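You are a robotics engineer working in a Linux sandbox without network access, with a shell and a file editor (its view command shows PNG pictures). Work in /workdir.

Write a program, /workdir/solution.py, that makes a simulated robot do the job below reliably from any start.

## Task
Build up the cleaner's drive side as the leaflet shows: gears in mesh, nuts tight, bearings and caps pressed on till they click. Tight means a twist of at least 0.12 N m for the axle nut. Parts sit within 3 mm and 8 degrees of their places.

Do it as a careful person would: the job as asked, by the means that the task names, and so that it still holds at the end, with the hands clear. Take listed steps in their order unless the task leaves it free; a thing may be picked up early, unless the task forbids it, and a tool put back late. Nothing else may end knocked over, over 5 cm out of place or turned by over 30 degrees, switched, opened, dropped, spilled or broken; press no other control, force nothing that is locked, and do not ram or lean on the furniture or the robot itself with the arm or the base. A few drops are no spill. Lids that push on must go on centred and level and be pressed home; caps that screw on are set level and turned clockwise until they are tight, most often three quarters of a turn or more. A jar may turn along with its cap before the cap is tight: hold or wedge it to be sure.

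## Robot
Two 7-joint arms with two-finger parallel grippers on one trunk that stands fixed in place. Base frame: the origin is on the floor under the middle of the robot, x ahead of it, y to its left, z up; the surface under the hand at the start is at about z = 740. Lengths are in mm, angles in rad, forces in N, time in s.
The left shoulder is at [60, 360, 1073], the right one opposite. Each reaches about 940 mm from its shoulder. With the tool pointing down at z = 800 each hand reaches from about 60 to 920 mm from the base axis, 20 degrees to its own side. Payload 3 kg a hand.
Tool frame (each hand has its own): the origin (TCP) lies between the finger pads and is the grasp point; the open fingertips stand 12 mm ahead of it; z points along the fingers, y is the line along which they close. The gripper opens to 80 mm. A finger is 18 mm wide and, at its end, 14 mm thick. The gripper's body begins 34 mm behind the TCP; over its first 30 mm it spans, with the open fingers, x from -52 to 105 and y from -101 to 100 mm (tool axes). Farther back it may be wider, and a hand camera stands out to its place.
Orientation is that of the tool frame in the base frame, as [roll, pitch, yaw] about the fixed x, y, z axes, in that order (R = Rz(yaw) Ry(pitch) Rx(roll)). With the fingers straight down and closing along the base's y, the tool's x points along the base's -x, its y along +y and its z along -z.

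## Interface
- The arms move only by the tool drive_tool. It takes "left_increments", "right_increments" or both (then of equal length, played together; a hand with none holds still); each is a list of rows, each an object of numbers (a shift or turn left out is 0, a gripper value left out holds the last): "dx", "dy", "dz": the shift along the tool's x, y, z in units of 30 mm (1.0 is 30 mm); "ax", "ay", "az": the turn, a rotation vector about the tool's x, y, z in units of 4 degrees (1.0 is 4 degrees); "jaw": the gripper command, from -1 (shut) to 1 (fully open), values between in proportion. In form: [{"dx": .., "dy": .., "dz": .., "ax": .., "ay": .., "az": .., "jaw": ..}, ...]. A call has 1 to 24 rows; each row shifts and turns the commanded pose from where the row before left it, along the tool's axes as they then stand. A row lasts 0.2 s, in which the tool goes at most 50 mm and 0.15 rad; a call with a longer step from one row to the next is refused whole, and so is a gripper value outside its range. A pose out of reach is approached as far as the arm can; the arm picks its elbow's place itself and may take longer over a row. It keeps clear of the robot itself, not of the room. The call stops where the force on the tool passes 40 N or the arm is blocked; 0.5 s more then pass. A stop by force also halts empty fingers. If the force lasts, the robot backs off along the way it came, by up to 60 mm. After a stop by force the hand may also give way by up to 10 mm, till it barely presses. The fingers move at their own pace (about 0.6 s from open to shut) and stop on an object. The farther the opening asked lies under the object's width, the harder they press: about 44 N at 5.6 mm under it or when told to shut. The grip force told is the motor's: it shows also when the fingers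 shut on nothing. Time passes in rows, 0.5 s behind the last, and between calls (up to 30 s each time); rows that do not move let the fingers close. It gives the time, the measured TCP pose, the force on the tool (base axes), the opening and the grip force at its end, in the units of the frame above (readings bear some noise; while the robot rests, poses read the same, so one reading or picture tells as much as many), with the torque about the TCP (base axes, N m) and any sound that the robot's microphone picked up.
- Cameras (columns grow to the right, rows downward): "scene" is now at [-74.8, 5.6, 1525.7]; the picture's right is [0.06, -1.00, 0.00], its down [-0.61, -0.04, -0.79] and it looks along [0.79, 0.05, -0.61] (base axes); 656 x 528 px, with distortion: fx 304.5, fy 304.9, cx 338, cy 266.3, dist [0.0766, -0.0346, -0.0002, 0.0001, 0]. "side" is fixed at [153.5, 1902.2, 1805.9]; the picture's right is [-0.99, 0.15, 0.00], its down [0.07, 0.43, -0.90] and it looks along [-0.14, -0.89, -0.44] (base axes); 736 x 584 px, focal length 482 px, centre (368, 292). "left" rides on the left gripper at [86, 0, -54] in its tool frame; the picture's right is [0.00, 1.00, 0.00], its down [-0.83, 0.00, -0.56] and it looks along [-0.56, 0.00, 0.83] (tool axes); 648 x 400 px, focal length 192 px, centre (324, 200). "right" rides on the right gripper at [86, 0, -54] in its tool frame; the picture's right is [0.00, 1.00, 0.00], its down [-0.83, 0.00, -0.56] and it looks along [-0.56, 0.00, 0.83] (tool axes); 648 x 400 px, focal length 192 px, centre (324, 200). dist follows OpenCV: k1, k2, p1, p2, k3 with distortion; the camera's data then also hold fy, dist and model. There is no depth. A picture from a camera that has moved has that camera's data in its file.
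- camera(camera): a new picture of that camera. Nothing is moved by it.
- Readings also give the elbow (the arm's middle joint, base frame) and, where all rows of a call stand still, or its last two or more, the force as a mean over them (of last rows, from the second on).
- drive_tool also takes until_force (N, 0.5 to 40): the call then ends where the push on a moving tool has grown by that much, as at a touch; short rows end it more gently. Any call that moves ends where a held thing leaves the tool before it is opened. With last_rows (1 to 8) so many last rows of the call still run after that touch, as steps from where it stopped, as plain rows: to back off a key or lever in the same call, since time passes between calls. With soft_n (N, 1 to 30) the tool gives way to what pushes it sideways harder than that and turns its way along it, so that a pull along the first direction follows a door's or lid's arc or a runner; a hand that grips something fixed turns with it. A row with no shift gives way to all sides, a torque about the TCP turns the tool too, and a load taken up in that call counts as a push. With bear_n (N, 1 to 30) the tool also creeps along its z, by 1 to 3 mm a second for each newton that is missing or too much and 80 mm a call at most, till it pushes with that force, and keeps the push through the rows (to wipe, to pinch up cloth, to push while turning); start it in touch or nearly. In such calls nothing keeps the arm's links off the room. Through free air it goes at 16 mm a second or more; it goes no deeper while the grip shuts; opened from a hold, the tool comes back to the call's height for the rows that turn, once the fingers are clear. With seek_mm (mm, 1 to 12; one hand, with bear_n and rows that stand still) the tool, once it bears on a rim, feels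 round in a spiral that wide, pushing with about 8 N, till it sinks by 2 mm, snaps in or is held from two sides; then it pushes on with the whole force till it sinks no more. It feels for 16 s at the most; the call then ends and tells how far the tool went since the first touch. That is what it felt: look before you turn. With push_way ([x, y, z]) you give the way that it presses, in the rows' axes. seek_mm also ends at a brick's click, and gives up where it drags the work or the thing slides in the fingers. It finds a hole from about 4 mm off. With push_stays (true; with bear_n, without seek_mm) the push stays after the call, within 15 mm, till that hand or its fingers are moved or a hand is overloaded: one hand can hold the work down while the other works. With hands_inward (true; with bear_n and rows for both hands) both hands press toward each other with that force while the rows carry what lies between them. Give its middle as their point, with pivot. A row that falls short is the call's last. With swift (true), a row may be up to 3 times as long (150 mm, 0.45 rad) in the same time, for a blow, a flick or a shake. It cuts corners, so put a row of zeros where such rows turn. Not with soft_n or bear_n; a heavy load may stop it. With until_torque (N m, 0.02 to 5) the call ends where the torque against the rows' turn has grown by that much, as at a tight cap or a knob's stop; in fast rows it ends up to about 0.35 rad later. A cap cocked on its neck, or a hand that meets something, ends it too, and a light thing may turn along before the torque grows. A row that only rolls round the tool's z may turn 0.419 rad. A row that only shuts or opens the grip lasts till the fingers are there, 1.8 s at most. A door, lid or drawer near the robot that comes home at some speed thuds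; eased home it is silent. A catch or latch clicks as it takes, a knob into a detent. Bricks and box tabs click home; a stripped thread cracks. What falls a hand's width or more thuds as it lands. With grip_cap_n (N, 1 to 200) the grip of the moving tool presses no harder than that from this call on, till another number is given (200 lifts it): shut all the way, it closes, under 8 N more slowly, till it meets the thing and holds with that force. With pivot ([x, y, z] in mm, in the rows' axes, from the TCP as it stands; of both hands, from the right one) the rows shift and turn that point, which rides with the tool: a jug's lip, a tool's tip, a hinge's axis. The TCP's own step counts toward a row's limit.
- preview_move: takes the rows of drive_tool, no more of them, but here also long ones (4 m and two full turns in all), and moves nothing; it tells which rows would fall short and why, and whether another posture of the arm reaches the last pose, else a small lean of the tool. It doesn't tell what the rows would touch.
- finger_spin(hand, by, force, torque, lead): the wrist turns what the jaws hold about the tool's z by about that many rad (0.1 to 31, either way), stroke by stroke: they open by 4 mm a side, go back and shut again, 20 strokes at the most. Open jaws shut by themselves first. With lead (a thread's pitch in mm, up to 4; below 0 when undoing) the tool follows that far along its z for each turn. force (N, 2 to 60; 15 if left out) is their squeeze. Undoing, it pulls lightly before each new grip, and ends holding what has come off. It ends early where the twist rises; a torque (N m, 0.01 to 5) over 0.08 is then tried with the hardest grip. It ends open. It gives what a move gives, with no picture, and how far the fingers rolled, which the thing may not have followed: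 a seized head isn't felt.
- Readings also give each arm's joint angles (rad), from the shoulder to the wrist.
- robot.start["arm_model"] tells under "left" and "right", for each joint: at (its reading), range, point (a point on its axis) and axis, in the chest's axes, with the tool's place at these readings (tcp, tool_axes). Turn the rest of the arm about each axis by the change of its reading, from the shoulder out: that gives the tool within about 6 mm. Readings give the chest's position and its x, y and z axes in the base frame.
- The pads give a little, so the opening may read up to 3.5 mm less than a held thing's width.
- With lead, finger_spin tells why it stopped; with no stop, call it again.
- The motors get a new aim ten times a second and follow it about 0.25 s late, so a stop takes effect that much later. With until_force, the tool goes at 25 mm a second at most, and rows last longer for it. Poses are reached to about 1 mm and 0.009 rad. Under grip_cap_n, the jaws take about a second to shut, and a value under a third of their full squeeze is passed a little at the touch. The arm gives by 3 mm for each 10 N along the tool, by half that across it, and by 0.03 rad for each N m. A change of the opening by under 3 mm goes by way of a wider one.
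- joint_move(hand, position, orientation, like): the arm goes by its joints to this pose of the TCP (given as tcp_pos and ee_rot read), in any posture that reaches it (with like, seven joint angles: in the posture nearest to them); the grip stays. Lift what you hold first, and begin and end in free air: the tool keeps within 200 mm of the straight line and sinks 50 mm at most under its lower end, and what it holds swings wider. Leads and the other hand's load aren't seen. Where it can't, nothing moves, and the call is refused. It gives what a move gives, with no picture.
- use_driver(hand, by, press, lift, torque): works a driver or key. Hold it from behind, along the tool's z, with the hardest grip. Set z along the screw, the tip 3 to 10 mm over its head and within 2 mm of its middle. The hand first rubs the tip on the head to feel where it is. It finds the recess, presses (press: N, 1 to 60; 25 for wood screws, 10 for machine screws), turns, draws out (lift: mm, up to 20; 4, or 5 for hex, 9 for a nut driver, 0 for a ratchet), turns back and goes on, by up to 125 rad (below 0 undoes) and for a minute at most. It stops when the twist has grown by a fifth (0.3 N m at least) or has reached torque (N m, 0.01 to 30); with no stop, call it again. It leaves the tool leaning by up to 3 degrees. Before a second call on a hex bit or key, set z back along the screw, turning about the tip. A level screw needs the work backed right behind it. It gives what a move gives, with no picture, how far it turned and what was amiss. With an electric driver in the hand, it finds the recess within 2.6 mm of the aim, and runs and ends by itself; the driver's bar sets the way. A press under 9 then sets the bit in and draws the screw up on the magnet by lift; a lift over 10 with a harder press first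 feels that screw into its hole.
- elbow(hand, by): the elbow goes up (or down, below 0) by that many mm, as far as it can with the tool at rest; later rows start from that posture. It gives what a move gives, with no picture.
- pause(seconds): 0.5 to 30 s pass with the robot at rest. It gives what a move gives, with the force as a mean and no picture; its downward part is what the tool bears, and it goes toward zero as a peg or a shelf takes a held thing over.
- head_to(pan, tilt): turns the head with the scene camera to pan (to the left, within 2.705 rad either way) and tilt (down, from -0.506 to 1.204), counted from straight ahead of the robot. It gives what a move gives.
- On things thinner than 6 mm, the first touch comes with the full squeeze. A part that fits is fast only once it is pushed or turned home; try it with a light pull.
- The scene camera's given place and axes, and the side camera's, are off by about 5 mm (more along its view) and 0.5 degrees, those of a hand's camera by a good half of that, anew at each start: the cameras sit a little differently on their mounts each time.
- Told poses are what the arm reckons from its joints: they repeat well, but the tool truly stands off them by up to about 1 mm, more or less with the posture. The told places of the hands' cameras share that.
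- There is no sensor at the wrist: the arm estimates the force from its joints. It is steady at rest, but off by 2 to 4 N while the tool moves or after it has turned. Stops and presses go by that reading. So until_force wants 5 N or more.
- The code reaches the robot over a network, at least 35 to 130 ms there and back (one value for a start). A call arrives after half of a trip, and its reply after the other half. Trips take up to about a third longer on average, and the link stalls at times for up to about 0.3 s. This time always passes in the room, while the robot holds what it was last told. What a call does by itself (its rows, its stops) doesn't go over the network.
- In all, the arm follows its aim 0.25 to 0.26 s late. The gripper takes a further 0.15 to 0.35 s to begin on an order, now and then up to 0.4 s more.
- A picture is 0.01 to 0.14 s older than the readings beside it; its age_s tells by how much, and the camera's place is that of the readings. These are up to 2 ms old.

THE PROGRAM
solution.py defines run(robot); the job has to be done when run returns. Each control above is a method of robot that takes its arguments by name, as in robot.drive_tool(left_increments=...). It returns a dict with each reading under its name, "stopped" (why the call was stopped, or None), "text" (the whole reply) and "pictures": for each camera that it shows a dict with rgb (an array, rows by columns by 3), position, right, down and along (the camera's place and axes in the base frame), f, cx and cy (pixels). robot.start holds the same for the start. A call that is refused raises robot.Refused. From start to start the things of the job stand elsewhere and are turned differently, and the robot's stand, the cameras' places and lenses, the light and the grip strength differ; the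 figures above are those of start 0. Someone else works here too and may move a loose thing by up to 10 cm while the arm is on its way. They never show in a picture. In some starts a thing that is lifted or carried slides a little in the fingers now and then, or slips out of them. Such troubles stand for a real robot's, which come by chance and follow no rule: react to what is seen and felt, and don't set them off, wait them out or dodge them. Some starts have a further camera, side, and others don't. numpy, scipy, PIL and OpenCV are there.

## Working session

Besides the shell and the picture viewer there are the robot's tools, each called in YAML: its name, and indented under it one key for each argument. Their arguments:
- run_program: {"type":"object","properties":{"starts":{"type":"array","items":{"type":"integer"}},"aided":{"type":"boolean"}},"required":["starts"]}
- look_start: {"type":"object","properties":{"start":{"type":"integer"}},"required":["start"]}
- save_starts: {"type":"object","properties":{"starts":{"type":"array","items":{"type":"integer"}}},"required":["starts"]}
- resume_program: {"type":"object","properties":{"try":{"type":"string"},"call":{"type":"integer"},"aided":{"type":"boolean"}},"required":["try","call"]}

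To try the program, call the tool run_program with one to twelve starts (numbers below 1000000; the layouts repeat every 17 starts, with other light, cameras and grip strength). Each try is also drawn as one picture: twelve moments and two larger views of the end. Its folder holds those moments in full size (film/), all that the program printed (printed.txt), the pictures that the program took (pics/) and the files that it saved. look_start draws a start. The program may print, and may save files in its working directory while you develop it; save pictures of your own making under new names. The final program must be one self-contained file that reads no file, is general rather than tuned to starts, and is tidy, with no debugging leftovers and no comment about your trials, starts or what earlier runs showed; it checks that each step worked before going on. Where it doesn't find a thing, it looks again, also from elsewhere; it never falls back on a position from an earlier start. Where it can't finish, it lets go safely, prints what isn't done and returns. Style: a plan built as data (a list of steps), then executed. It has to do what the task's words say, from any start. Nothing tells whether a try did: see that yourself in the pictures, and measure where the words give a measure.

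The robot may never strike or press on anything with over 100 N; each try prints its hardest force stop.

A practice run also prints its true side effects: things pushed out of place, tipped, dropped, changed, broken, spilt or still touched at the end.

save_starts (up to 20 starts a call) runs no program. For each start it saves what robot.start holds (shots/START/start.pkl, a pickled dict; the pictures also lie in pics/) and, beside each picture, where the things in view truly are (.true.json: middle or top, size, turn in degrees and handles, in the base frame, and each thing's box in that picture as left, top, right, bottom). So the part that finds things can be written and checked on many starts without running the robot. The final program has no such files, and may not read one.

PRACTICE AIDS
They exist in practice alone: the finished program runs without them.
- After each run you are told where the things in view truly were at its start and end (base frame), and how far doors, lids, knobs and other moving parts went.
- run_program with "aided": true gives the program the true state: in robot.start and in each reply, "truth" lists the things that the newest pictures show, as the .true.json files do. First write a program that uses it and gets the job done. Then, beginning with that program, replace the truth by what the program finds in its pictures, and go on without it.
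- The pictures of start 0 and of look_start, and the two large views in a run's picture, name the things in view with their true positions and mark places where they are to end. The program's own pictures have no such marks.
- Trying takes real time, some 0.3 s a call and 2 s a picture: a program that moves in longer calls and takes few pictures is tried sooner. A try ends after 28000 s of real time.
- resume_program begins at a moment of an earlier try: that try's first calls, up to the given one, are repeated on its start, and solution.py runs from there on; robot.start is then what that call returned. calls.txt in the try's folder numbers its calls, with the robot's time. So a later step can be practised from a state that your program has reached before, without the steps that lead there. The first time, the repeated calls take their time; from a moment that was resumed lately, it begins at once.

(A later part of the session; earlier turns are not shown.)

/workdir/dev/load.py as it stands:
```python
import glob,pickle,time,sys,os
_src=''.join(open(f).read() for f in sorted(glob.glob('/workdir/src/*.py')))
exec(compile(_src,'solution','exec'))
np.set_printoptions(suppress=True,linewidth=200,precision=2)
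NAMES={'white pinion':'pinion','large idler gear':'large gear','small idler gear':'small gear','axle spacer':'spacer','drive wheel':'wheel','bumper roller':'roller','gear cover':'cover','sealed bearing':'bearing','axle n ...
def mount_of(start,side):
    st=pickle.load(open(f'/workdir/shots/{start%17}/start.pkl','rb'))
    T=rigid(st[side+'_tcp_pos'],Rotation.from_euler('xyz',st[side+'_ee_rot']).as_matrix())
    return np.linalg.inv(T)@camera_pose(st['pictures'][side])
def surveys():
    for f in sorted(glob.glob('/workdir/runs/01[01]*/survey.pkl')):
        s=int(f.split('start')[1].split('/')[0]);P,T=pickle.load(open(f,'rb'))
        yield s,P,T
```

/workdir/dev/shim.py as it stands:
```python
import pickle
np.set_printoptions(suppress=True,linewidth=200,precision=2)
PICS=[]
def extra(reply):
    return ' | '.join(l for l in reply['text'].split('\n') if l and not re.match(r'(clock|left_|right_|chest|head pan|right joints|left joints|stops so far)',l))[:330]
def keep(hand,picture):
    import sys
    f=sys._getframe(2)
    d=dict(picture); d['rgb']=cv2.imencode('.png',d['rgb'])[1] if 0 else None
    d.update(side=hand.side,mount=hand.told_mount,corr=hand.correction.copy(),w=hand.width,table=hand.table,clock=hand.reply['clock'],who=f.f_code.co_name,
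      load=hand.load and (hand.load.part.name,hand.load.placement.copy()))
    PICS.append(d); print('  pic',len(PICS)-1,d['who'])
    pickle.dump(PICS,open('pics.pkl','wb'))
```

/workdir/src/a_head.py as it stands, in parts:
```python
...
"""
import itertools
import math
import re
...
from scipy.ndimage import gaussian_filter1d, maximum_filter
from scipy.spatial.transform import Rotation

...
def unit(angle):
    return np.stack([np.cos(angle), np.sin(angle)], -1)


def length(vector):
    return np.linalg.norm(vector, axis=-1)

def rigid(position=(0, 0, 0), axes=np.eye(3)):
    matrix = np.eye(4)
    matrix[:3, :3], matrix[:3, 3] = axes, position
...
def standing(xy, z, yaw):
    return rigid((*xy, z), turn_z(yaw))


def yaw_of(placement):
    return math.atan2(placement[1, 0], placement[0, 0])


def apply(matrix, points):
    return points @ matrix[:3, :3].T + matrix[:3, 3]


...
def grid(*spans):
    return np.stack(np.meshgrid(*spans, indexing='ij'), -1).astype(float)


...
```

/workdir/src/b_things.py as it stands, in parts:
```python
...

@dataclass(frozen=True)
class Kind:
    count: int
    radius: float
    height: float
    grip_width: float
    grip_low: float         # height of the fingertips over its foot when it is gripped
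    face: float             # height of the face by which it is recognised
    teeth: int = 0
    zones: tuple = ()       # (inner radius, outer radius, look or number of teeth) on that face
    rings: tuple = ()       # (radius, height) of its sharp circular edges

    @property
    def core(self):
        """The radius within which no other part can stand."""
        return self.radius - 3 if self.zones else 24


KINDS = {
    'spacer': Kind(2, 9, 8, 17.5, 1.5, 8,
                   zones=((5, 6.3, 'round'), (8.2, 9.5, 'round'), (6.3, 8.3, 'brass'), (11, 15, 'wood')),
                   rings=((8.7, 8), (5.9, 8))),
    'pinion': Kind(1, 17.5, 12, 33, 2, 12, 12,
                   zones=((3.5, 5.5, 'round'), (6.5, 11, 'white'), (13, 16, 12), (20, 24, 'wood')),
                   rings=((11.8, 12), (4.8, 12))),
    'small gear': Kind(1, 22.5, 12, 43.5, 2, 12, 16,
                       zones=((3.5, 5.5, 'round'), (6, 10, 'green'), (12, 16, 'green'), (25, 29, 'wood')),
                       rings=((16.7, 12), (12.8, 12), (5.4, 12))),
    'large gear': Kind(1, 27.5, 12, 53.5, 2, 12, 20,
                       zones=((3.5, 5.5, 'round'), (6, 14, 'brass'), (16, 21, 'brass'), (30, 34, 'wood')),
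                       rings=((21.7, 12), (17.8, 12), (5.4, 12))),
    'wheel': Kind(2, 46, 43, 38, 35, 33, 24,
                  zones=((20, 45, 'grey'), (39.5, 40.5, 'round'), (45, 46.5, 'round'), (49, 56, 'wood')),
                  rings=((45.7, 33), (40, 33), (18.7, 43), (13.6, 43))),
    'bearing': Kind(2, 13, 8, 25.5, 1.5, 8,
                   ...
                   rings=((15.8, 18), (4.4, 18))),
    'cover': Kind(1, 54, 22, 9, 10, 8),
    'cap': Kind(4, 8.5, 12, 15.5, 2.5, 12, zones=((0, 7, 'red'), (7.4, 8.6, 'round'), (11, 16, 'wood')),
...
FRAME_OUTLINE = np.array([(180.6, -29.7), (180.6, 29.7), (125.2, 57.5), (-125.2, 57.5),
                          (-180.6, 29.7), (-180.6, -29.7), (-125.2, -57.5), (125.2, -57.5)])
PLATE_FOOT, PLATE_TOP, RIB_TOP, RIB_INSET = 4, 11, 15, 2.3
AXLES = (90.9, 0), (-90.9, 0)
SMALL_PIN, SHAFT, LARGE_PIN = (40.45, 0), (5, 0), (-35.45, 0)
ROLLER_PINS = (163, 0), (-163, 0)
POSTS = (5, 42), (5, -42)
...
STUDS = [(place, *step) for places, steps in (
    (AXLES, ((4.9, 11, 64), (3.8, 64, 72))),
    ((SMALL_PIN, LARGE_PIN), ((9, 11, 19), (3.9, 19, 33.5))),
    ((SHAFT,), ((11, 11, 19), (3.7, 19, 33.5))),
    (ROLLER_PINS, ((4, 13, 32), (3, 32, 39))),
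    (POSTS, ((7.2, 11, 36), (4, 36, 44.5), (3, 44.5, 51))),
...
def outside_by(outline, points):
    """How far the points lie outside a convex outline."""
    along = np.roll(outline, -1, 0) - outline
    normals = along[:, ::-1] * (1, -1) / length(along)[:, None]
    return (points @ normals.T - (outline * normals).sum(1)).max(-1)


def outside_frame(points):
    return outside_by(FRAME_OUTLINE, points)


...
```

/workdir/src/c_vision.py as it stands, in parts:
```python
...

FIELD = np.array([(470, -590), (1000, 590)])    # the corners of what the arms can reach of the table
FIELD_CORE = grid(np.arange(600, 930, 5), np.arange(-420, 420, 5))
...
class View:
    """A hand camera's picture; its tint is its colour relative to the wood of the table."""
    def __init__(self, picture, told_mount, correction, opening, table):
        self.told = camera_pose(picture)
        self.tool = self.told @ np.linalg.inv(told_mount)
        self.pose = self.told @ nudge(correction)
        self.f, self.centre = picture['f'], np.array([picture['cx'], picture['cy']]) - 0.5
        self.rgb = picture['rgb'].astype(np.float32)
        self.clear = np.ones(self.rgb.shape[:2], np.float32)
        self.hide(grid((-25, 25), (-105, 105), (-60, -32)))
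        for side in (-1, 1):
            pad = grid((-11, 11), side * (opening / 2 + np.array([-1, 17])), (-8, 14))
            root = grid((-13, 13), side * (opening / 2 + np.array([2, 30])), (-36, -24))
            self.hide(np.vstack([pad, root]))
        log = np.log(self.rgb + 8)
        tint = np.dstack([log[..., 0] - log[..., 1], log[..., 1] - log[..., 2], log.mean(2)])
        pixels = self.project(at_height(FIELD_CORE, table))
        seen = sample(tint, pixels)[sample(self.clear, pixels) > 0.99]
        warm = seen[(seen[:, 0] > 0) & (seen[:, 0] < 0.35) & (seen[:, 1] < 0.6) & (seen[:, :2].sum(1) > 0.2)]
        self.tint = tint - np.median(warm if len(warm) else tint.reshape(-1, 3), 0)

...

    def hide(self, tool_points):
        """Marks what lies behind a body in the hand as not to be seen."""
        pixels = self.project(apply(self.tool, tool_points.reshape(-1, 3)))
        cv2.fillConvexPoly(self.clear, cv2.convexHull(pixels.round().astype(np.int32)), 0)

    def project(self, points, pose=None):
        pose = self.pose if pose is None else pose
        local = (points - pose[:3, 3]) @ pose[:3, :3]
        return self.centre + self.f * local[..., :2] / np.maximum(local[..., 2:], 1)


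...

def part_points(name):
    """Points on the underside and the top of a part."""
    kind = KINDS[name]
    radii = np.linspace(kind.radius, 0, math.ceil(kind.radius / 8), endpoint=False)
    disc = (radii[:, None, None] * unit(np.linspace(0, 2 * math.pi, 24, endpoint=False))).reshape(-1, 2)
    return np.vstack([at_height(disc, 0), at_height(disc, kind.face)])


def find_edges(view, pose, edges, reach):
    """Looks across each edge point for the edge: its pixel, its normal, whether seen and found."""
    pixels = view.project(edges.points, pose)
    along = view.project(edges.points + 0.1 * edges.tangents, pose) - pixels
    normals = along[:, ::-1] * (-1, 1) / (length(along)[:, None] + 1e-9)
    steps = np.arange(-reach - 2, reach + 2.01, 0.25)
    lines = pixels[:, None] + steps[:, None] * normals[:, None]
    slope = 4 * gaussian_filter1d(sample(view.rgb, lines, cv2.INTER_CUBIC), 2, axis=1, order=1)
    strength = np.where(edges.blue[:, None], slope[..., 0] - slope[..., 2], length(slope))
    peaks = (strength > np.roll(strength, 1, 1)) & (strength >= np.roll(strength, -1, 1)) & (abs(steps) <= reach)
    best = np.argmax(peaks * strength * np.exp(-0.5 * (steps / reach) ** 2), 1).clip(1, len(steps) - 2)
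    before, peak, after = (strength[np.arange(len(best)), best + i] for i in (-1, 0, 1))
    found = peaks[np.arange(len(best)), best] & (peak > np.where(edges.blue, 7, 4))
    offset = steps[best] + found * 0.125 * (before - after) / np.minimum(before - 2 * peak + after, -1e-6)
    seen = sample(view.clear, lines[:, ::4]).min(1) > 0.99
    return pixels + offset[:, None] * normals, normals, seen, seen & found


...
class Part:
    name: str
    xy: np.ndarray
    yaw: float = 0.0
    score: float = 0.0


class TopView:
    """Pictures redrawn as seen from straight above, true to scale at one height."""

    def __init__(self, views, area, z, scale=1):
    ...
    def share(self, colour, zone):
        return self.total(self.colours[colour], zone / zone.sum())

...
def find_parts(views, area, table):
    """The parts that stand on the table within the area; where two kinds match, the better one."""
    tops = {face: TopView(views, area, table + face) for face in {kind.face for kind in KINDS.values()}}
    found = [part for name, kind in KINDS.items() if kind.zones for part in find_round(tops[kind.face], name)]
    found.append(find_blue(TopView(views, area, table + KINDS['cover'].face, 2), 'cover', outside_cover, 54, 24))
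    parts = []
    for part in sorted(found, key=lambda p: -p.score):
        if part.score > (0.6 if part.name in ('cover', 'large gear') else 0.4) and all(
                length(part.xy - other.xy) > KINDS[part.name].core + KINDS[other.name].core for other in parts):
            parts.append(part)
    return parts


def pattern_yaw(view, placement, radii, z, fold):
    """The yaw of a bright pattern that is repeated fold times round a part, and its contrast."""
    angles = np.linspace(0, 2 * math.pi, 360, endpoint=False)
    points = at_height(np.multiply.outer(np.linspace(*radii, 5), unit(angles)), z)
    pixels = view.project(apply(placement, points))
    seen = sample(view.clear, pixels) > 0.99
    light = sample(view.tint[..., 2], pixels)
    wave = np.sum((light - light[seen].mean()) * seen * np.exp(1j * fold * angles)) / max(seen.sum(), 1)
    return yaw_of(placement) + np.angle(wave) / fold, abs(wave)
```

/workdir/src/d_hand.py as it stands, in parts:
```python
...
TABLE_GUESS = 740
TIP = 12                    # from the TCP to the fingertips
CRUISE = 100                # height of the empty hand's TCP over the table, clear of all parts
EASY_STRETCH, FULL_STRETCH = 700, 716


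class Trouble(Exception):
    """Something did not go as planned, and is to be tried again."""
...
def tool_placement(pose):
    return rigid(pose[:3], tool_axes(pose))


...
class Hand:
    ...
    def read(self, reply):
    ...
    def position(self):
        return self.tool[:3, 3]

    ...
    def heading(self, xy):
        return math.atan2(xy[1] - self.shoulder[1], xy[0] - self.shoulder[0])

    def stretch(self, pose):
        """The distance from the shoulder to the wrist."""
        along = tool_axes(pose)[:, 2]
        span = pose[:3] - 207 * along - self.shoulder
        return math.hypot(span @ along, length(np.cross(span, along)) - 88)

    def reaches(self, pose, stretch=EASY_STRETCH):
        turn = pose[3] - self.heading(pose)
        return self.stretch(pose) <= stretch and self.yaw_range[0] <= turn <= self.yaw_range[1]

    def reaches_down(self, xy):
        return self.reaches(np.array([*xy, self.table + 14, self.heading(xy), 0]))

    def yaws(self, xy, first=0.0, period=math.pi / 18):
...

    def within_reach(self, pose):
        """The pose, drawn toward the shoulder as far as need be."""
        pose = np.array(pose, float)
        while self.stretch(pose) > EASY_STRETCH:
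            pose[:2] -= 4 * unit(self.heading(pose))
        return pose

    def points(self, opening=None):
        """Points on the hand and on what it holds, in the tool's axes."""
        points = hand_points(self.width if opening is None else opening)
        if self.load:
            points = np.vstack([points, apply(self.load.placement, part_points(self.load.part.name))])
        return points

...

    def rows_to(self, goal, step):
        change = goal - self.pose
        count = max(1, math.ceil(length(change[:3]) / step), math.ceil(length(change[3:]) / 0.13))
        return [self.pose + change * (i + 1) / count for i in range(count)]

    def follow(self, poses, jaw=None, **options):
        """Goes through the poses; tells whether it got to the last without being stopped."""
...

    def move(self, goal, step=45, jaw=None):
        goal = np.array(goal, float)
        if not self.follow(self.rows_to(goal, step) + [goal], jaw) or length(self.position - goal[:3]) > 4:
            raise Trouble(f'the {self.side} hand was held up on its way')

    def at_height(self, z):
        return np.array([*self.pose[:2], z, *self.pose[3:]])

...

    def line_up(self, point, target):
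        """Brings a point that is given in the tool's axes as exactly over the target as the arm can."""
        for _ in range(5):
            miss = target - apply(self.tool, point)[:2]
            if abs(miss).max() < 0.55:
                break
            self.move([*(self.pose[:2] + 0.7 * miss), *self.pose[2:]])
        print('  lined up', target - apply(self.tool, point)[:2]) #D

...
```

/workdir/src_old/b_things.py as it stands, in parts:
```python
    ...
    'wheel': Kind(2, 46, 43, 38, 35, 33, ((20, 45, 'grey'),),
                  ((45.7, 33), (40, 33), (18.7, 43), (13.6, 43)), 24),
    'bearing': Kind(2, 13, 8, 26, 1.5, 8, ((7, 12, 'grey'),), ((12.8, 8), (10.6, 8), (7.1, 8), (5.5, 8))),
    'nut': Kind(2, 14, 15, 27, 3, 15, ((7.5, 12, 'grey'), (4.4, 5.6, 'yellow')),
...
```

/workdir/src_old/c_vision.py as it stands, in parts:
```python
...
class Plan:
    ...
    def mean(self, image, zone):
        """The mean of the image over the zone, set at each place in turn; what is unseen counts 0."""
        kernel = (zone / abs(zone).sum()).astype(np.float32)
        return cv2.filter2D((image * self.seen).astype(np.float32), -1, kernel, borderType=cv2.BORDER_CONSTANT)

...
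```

```bash
cd /workdir; grep -h "spacer" all_truth.txt | awk '{print $5}' | sort | uniq -c; cat > dev/e5.py <<'E'
exec(open('/workdir/dev/load.py').read())
C=pickle.load(open('dev/cal.pkl','rb'));ims=[]
def show(t): return (np.clip(128+np.dstack([t.tint[...,2]+t.tint[...,0]*.67+t.tint[...,1]*.33+.2,t.tint[...,2]-t.tint[...,0]*.33+t.tint[...,1]*.33,t.tint[...,2]-t.tint[...,0]*.33-t.tint[...,1]*.67-.3])*120,0,255)*t.seen[...,None]).astype(np.uint8)
for s,P,T in surveys():
    sv=[View(p,mount_of(s,p['side']),C[s,p['side']][0],80,740) for p in P if p['tag']=='survey']
    A=np.array([(470,-590),(1060,590)])
    top=TopView(sv,A,740,4)
    wood=top.share('wood',np.ones((3,15)))>0.7
    back=(wood*top.xy[...,0]).max(0)
    im=show(TopView(sv,A,740,2)).copy()
    for y,x in zip(top.xy[0,:,1],back): cv2.circle(im,(int((y+590)/2),int((x-470)/2)),1,(255,0,0),-1)
    print(s,back[25:-25:10]); ims.append(im[::-1,::-1])
cv2.imwrite('pics/a.png',np.vstack([np.hstack(ims[i:i+2]) for i in(0,2,4,6)])[...,::-1])
E
python3 dev/e5.py
```

```text
     34 744.0]
5 [1054. 1054. 1054. 1054. 1054. 1054. 1054.  966.  970.  970.  970.  974.  974.  978.  978.  982.  982.  990. 1054. 1054. 1054. 1054. 1054. 1054. 1054.]
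0 [1034. 1038. 1042. 1038. 1042.  954.  962.  966.  970.  978.  982.  990.  994. 1002. 1010. 1050. 1050. 1054. 1054. 1054. 1054. 1054. 1054. 1054. 1038.]
1 [1038. 1046. 1054. 1054. 1054. 1050. 1046.  942.  946.  950.  950.  954.  958.  962.  966.  970.  974.  982. 1054. 1054. 1054. 1054. 1054. 1054. 1038.]
11 [1038. 1042. 1054. 1054. 1054. 1050.  974.  970.  974.  974.  974.  978.  982.  982.  982.  986.  990. 1042. 1054. 1054. 1054. 1054. 1054. 1054. 1038.]
13 [1030. 1038. 1054. 1054. 1054. 1050. 1030.  926.  930.  938.  946.  954.  962.  966.  974.  982.  990.  998. 1054. 1054. 1054. 1054. 1054. 1054. 1038.]
16 [1042. 1050. 1054. 1054. 1054. 1054. 1054. 1054.  986.  978.  978.  978.  978.  978.  978.  978.  978.  982.  982. 1046. 1054. 1054. 1054. 1054. 1042.]
3 [1046. 1050. 1050. 1050.  966.  970.  974.  978.  982.  982.  986.  990.  994.  998. 1026. 1054. 1054. 1054. 1054. 1054. 1054. 1054. 1054. 1054. 1038.]
8 [1034. 1038. 1054. 1054. 1054. 1054. 1046.  958.  958.  958.  962.  962.  966.  970.  970.  974.  978.  982. 1054. 1054. 1054. 1054. 1054. 1054. 1042.]
```

View /workdir/pics/a.png

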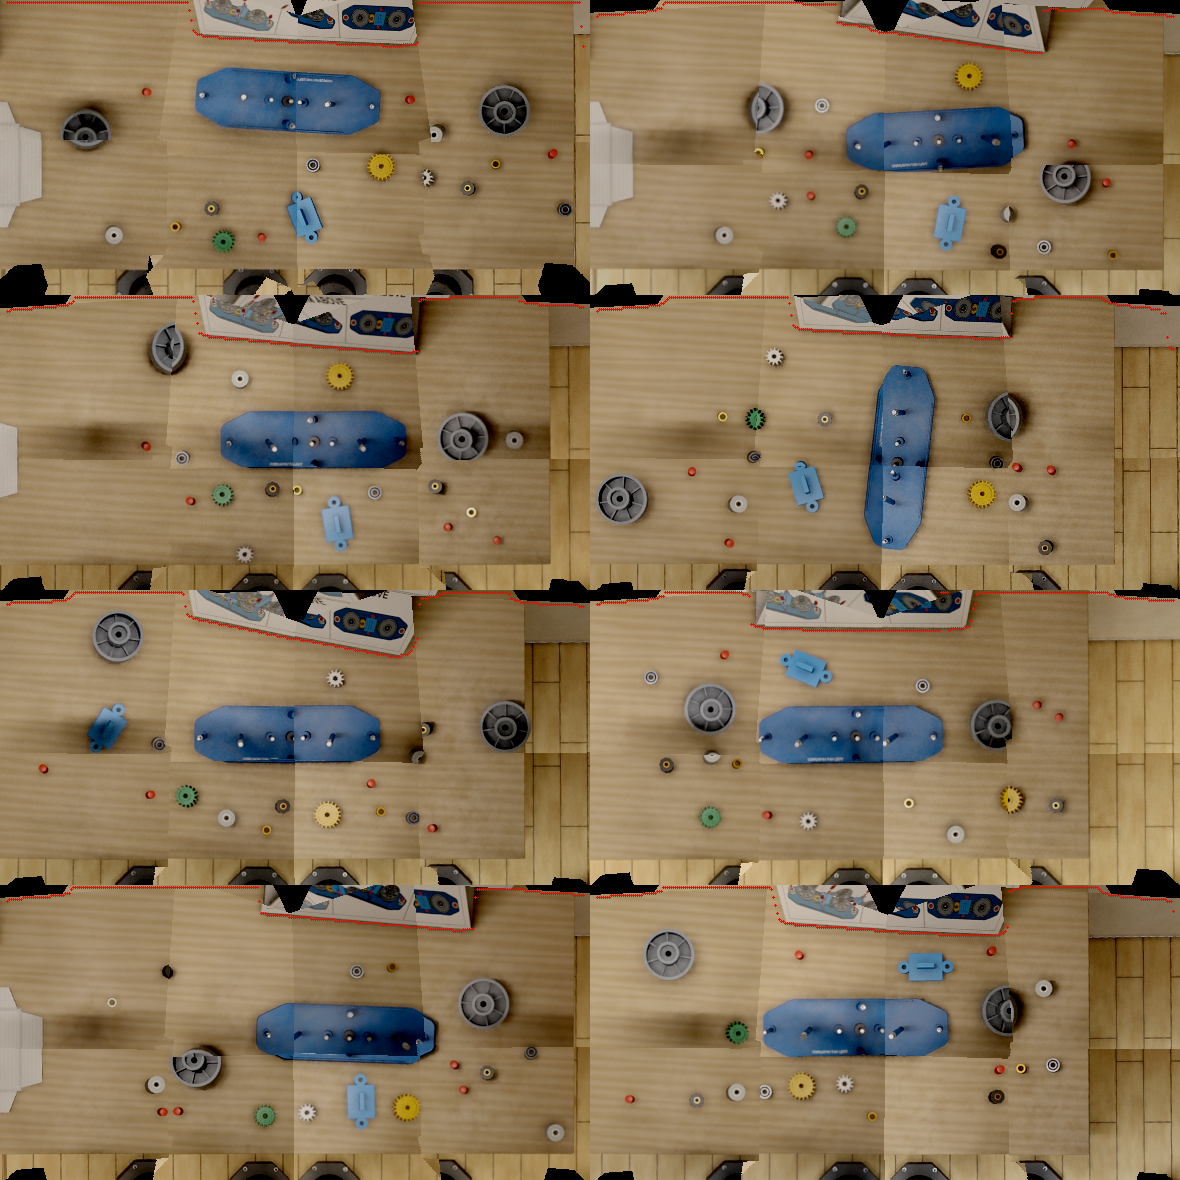

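```bash
cd /workdir; python3 - <<'E'
import re
p='src/a_head.py';s=open(p).read()
s=s.replace("    return np.linalg.norm(vector, axis=-1)\n\ndef rigid","    return np.linalg.norm(vector, axis=-1)\n\n\ndef rigid").replace("import itertools\n","import copy\nimport itertools\n")
open(p,'w').write(s)

p='src/b_things.py';s=open(p).read()
s=s.replace('''    rings: tuple = ()       # (radius, height) of its sharp circular edges
''','''    rings: tuple = ()       # (radius, height) of its sharp circular edges
    bulk: tuple = ()        # (x, y, top, radius) of cylinders that hold it, if one will not do
    fold: int = 0           # how many turns fit its place; 0 if any does
''')
s=s.replace("rings=((11.8, 12), (4.8, 12))),","rings=((11.8, 12), (4.8, 12)), fold=6),")
s=s.replace("rings=((16.7, 12), (12.8, 12), (5.4, 12))),","rings=((16.7, 12), (12.8, 12), (5.4, 12)), fold=16),")
s=s.replace("rings=((21.7, 12), (17.8, 12), (5.4, 12))),","rings=((21.7, 12), (17.8, 12), (5.4, 12)), fold=20),")
s=s.replace("(18.7, 43), (13.6, 43))),","(18.7, 43), (13.6, 43)),\n                  bulk=((0, 0, 33, 46), (0, 0, 43, 19)), fold=24),")
s=s.replace("'cover': Kind(1, 54, 22, 9, 10, 8),","""'cover': Kind(1, 54, 22, 9, 10, 8, fold=2,
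                  bulk=(*((x, y, 8, 15) for x in (-20, 0, 20) for y in (-15, 15)), (42, 0, 8, 12), (-42, 0, 8, 12),
                        *((x, 0, 22, 7) for x in (-12, 0, 12)))),""")
s=s.replace('''        return self.radius - 3 if self.zones else 24
''','''        return self.radius - 3 if self.zones else 24

    @property
    def cylinders(self):
        return np.array(self.bulk or [(0, 0, self.height, self.radius)], float)

    @property
    def hull(self):
        """Points round the feet and the tops of its cylinders."""
        return np.vstack([at_height((x, y) + radius * unit(np.linspace(0, 2 * math.pi, 8 + round(radius))), z)
                          for x, y, top, radius in self.cylinders for z in (0, top)])
''')
s+='''
# ------------------------------------------------------------------ the plan

@dataclass(frozen=True)
class Step:
    name: str
    place: tuple            # in the frame's axes
    entry: float            # height of the part's foot where it meets its pin,
    let_go: float           # where the fingers leave it
    seat: float             # and where it is home
    turn: float = 0.0       # of a tooth, or of the cover's ears, from the frame's long axis
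    finish: str = ''

    def __str__(self):
        return f'{self.name} at {self.place}'


PLAN = [
    *(Step('spacer', axle, 72, 30, 11) for axle in AXLES),
    Step('pinion', SHAFT, 34, 19, 19),
    Step('small gear', SMALL_PIN, 34, 19, 19, turn=math.pi / 16),
    Step('large gear', LARGE_PIN, 34, 19, 19, turn=math.pi / 20),
    *(Step('wheel', axle, 72, 19, 19) for axle in AXLES),
    *(Step('bearing', axle, 72, 61, 57, finish='press') for axle in AXLES),
    *(Step('nut', axle, 72, 70, 65, finish='tighten') for axle in AXLES),
    *(Step('roller', pin, 39, 13, 13) for pin in ROLLER_PINS),
    Step('cover', SHAFT, 51, 36, 36, turn=math.pi / 2),
    *(Step('cap', pin, 39, 35, 32, finish='press') for pin in ROLLER_PINS),
    *(Step('cap', post, 51, 47, 44.5, finish='press') for post in POSTS),
]


'''
open(p,'w').write(s)

p='src/c_vision.py';s=open(p).read()
s=s.replace("FIELD = np.array([(470, -590), (1000, 590)])","FIELD = np.array([(470, -660), (1050, 660)])")
s=s.replace('''        self.hide(grid((-25, 25), (-105, 105), (-60, -32)))
''','''        self.hide(apply(self.tool, grid((-25, 25), (-105, 105), (-60, -32))))
''').replace("self.hide(np.vstack([pad, root]))","self.hide(apply(self.tool, np.vstack([pad, root])))")
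s=s.replace('''    def hide(self, tool_points):
        """Marks what lies behind a body in the hand as not to be seen."""
        pixels = self.project(apply(self.tool, tool_points.reshape(-1, 3)))
        cv2.fillConvexPoly(self.clear, cv2.convexHull(pixels.round().astype(np.int32)), 0)
''','''    def hide(self, body):
        """Marks what lies behind a convex body, given by points, as not to be seen."""
        pixels = self.project(body.reshape(-1, 3))
        cv2.fillConvexPoly(self.clear, cv2.convexHull(pixels.round().astype(np.int32)), 0)

    def without(self, bodies):
        view = copy.copy(self)
        view.clear = self.clear.copy()
        for body in bodies:
            view.hide(body)
        return view
''')
a=s.index("def part_points");b=s.index("def find_edges");s=s[:a]+s[b:]
s=s.replace('''    score: float = 0.0

''','''    score: float = 0.0

    def __post_init__(self):
        self.kind = KINDS.get(self.name)

''',1)
s=s.replace("other in parts):\n            parts.append(part)","other in parts):\n            parts.append(part)").replace("KINDS[part.name].core + KINDS[other.name].core","part.kind.core + other.kind.core")
s=s.replace('''def pattern_yaw''','''def find_back(top):
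    """For each strip of the table, how far out its wood can be seen: behind that something stands."""
    wood = top.share('wood', np.ones((3, 15))) > 0.7
    return top.xy[0, :, 1], (wood * top.xy[..., 0]).max(0) + top.scale


def pattern_yaw''')
open(p,'w').write(s)

p='src/d_hand.py';s=open(p).read()
s=s.replace("apply(self.load.placement, part_points(self.load.part.name))","apply(self.load.placement, self.load.part.kind.hull)")
s=s.replace('''    def reaches_down(self, xy):
        return self.reaches(np.array([*xy, self.table + 14, self.heading(xy), 0]))
''','''    def spare_reach(self, xy):
        """How much farther out than this the hand could go with its fingers straight down on the table."""
        drop = self.shoulder[2] - (self.table + TIP + WRIST_BACK)
        return math.sqrt(EASY_STRETCH ** 2 - drop ** 2) + WRIST_ASIDE - length(xy - self.shoulder[:2])
''')
s=s.replace("207 * along","WRIST_BACK * along").replace("along)) - 88)","along)) - WRIST_ASIDE)")
s=s.replace("EASY_STRETCH, FULL_STRETCH = 700, 716\n","WRIST_BACK, WRIST_ASIDE = 207, 88\nEASY_STRETCH, FULL_STRETCH = 700, 716\n")
s=s.replace('''    def within_reach(self, pose):''','''    def within_reach(self, pose, stretch=EASY_STRETCH):''').replace("while self.stretch(pose) > EASY_STRETCH:\n            pose[:2] -= 4 *","while self.stretch(pose) > stretch:\n            pose[:2] -= 2 *")
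s=s.replace('''    def rows_to(self, goal, step):
        change = goal - self.pose
        count = max(1, math.ceil(length(change[:3]) / step), math.ceil(length(change[3:]) / 0.13))
        return [self.pose + change * (i + 1) / count for i in range(count)]

''','')
s=s.replace('''@dataclass
class Load''','''def poses_between(start, goal, step, turn=0.13):
    change = goal - start
    count = max(1, math.ceil(length(change[:3]) / step), math.ceil(length(change[3:]) / turn))
    return [start + change * (i + 1) / count for i in range(count)]


def with_z(pose, z):
    return np.array([*pose[:2], z, *pose[3:]])


@dataclass
class Load''')
a=s.index("    def move(self");b=s.index("    def line_up")
s=s[:a]+'''    def go(self, poses, jaw=None):
        if not self.follow(poses + poses[-1:], jaw) or length(self.position - poses[-1][:3]) > 4:
            raise Trouble(f'the {self.side} hand was held up on its way')

    def move(self, goal, step=40, jaw=None):
        self.go(poses_between(self.pose, np.array(goal, float), step), jaw)

    def rise(self, by, step=20):
        self.move(with_z(self.pose, self.position[2] + by), step)

    def lower(self, z, force, step=3):
        """Goes straight down to z, or till it feels the force; tells how far it stays over z."""
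        self.follow(poses_between(self.pose, with_z(self.pose, z), step), until_force=force)
        return self.position[2] - z

'''+s[b:]
open(p,'w').write(s)
E
cat > src/e_place.py <<'E'
# ------------------------------------------------------------------ what is known of the table

ROOM = 12                   # a gap that is wide enough not to mind
BACK_LEAN = 0.2             # what stands behind the parts leans back at least this much


class Workplace:
    """The frame, the parts that lie loose and those that are fitted, and the room between them."""

    def __init__(self):
        self.table = TABLE_GUESS
        self.frame = None
        self.loose, self.fitted = [], []
        self.back = None        # (y, x) of the line behind which the table isn't free
        self.extent = None      # outline round all things as they first stood: surely on the table

    def on_frame(self, place):
        return apply(self.frame, np.array([*place, 0]))[:2]

    def in_frame(self, xy, frame=None):
        frame = self.frame if frame is None else frame
        return (xy - frame[:2, 3]) @ frame[:2, :2]

    def seat(self, step):
        return self.frame @ standing(step.place, step.seat, step.turn)

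    def stand(self, part):
        return standing(part.xy, self.table, part.yaw)

    def fitted_bodies(self):
        return [apply(self.seat(step), KINDS[step.name].hull) for step in self.fitted]

    def frame_corners(self):
        return apply(self.frame, at_height(FRAME_OUTLINE, 0))[:, :2]

    def mark_extent(self):
        points = np.vstack([self.frame_corners(), *(apply(self.stand(p), p.kind.hull)[:, :2] for p in self.loose)])
        self.extent = points[ConvexHull(points).vertices]

    def note(self, parts):
        """Takes parts that were just seen in place of those that were thought to be there."""
        parts = [p for p in parts if outside_frame(self.in_frame(p.xy)) > p.kind.core - 4]
        self.loose = parts + [old for old in self.loose
                              if all(length(old.xy - p.xy) > old.kind.core + p.kind.core for p in parts)]

    def cylinders(self, ignore=None):
        """Everything that stands up, as rows of (x, y, top, radius)."""
        rows = [(*self.on_frame(place), self.table + top, radius)
                for place, radius, foot, top in STUDS if place != ignore]
        things = [(self.stand(part), part.kind) for part in self.loose if part is not ignore]
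        things += [(self.seat(step), KINDS[step.name]) for step in self.fitted]
        return np.vstack([rows, *(np.column_stack([apply(placement, kind.cylinders[:, :3]), kind.cylinders[:, 3]])
                                  for placement, kind in things)])

    def surroundings(self, points, cylinders):
        """For each point and obstacle: how far it is beside it, and how far over it."""
        middle = points[:, :2].mean(0)
        near = cylinders[length(cylinders[:, :2] - middle) - cylinders[:, 3]
                         < length(points[:, :2] - middle).max() + ROOM]
        uv = self.in_frame(points[:, :2])
        plate = self.table + np.where(abs(uv[:, 1]) > RIB_INSIDE, RIB_TOP, PLATE_TOP)
        beside = np.column_stack([cdist(points[:, :2], near[:, :2]) - near[:, 3], outside_frame(uv)])
        return beside, np.column_stack([points[:, 2:] - near[:, 2], points[:, 2] - plate])

    def crowding(self, pose, tool_points, cylinders):
        """A cost for how near a hand at this pose comes to things; infinite where it touches."""
        points = apply(tool_placement(pose), tool_points)
        heights = points[:, 2] - self.table
        behind = np.interp(points[:, 1], *self.back) + BACK_LEAN * heights - points[:, 0]
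        gaps = np.append(np.maximum(*self.surroundings(points, cylinders)).min(0), behind.min())
        return np.sum((ROOM - gaps).clip(0) ** 2) if min(gaps.min(), heights.min()) > 0.8 else math.inf

    def clear_height(self, poses, tool_points):
        """The lowest z at which a hand passes over everything on its way through the poses."""
        cylinders, lowest = self.cylinders(), []
        for pose in poses:
            points = apply(tool_placement(with_z(pose, 0)), tool_points)
            beside, over = self.surroundings(points, cylinders)
            lowest.append(max((-over * (beside < ROOM)).max(), self.table - points[:, 2].min()))
        return max(lowest) + ROOM

    def free_spots(self, part, keep_out=()):
        """Places for the part on the table, and the room round it at each."""
        spots = grid(*(np.arange(low, high, 10) for low, high in FIELD.T)).reshape(-1, 2)
        spots = spots[outside_by(self.extent, spots) < -part.kind.radius]
        cylinders = self.cylinders(part)
        room = [(cdist(spots, cylinders[:, :2]) - cylinders[:, 3]).min(1), np.interp(spots[:, 1], *self.back) - spots[:, 0],
                *(outside_frame(self.in_frame(spots, frame)) for frame in (self.frame, *keep_out))]
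        room = np.min(room, 0) - part.kind.radius
        return spots[room > ROOM], room[room > ROOM]

    def in_the_way(self, track):
        """The loose parts that the frame would come too near on its way through these placements."""
        xy, radii = np.array([p.xy for p in self.loose]), np.array([p.kind.radius for p in self.loose])
        gaps = np.array([outside_frame(self.in_frame(xy, frame)) - radii for frame in (self.frame, *track)])
        return [p for p, gap in zip(self.loose, gaps.T) if gap.min() < min(ROOM, gap[0] - 2)]

    def track(self, shift, turn, steps=8):
        return [standing(self.frame[:2, 3] + share * shift, self.table, yaw_of(self.frame) + share * turn)
                for share in np.linspace(1 / steps, 1, steps)]


E
python3 - <<'E'
p='/workdir/src/a_head.py';s=open(p).read()
s=s.replace("from scipy.spatial.transform","from scipy.spatial import ConvexHull\nfrom scipy.spatial.distance import cdist\nfrom scipy.spatial.transform");open(p,'w').write(s)
p='/workdir/src/b_things.py';s=open(p).read()
s=s.replace("PLATE_FOOT, PLATE_TOP, RIB_TOP, RIB_INSET = 4, 11, 15, 2.3","PLATE_FOOT, PLATE_TOP = 4, 11\nRIB_TOP, RIB_INSET, RIB_INSIDE = 15, 2.3, 48");open(p,'w').write(s)
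E
cat > build.py <<'E'
import glob,sys,re
mode=sys.argv[1] if len(sys.argv)>1 else 'dev'
s=''.join(open(f).read() for f in sorted(glob.glob('/workdir/src/*.py')))
if mode=='final':
    s=''.join(l for l in s.splitlines(True) if not l.rstrip().endswith('#D')).rstrip()+'\n'
else:
    s+='\n'+open('/workdir/dev/shim.py').read()
    for f in sys.argv[2:]: s+='\n'+open(f).read()
open('/workdir/solution.py','w').write(s); compile(s,'s','exec'); print(mode,len(s.splitlines()),'lines')
E
cat runs/015_start0/calls.txt | head -12 | cut -c1-200; python3 - <<'E'
import pickle
st=pickle.load(open('/workdir/shots/0/start.pkl','rb'));print(st.keys());print(st['text'][:600])
E
```

```text
1 2.0 s drive_tool
2 3.5 s drive_tool
3 6.9 s drive_tool
4 8.8 s drive_tool
5 10.6 s drive_tool
6 11.8 s drive_tool
7 12.7 s drive_tool
8 16.1 s drive_tool
9 17.2 s drive_tool
10 18.9 s drive_tool
11 20.2 s drive_tool
12 24.5 s drive_tool
dict_keys(['stopped', 'text', 'clock', 'left_tcp_pos', 'left_ee_rot', 'left_wrist_force', 'left_ft_torque', 'left_width', 'left_grasp_force', 'left_joint angles', 'left_elbow', 'right_tcp_pos', 'right_ee_rot', 'right_wrist_force', 'right_ft_torque', 'right_width', 'right_grasp_force', 'right_joint angles', 'right_elbow', 'chest position', 'chest axes', 'head pan, tilt', 'pictures', 'arm_model'])
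clock: 0.0
left_tcp_pos: [491.0, 180.0, 1065.5]
left_ee_rot: [3.141, 0.002, 3.141]
left_wrist_force: [0.0, 0.0, 0.0]
left_ft_torque: [0.0, 0.0, 0.0]
left_width: 80.0
left_grasp_force: 0.1
left_joint angles: [0.258, -0.236, 0.131, 2.346, 0.035, 1.03, 0.368]
left_elbow: [63.2, 348.1, 1399.1]
right_tcp_pos: [584.1, -261.5, 1055.3]
right_ee_rot: [3.141, 0.0, -3.142]
right_wrist_force: [0.0, 0.0, 0.0]
right_ft_torque: [0.0, 0.0, 0.0]
right_width: 80.0
right_grasp_force: 0.0
right_joint angles: [0.103, -0.026, 0.084, 2.143, 0.002, 1.025, 0.183]
right_elbow: [132.9, -346.0, 1391.1]
chest position: [0
```

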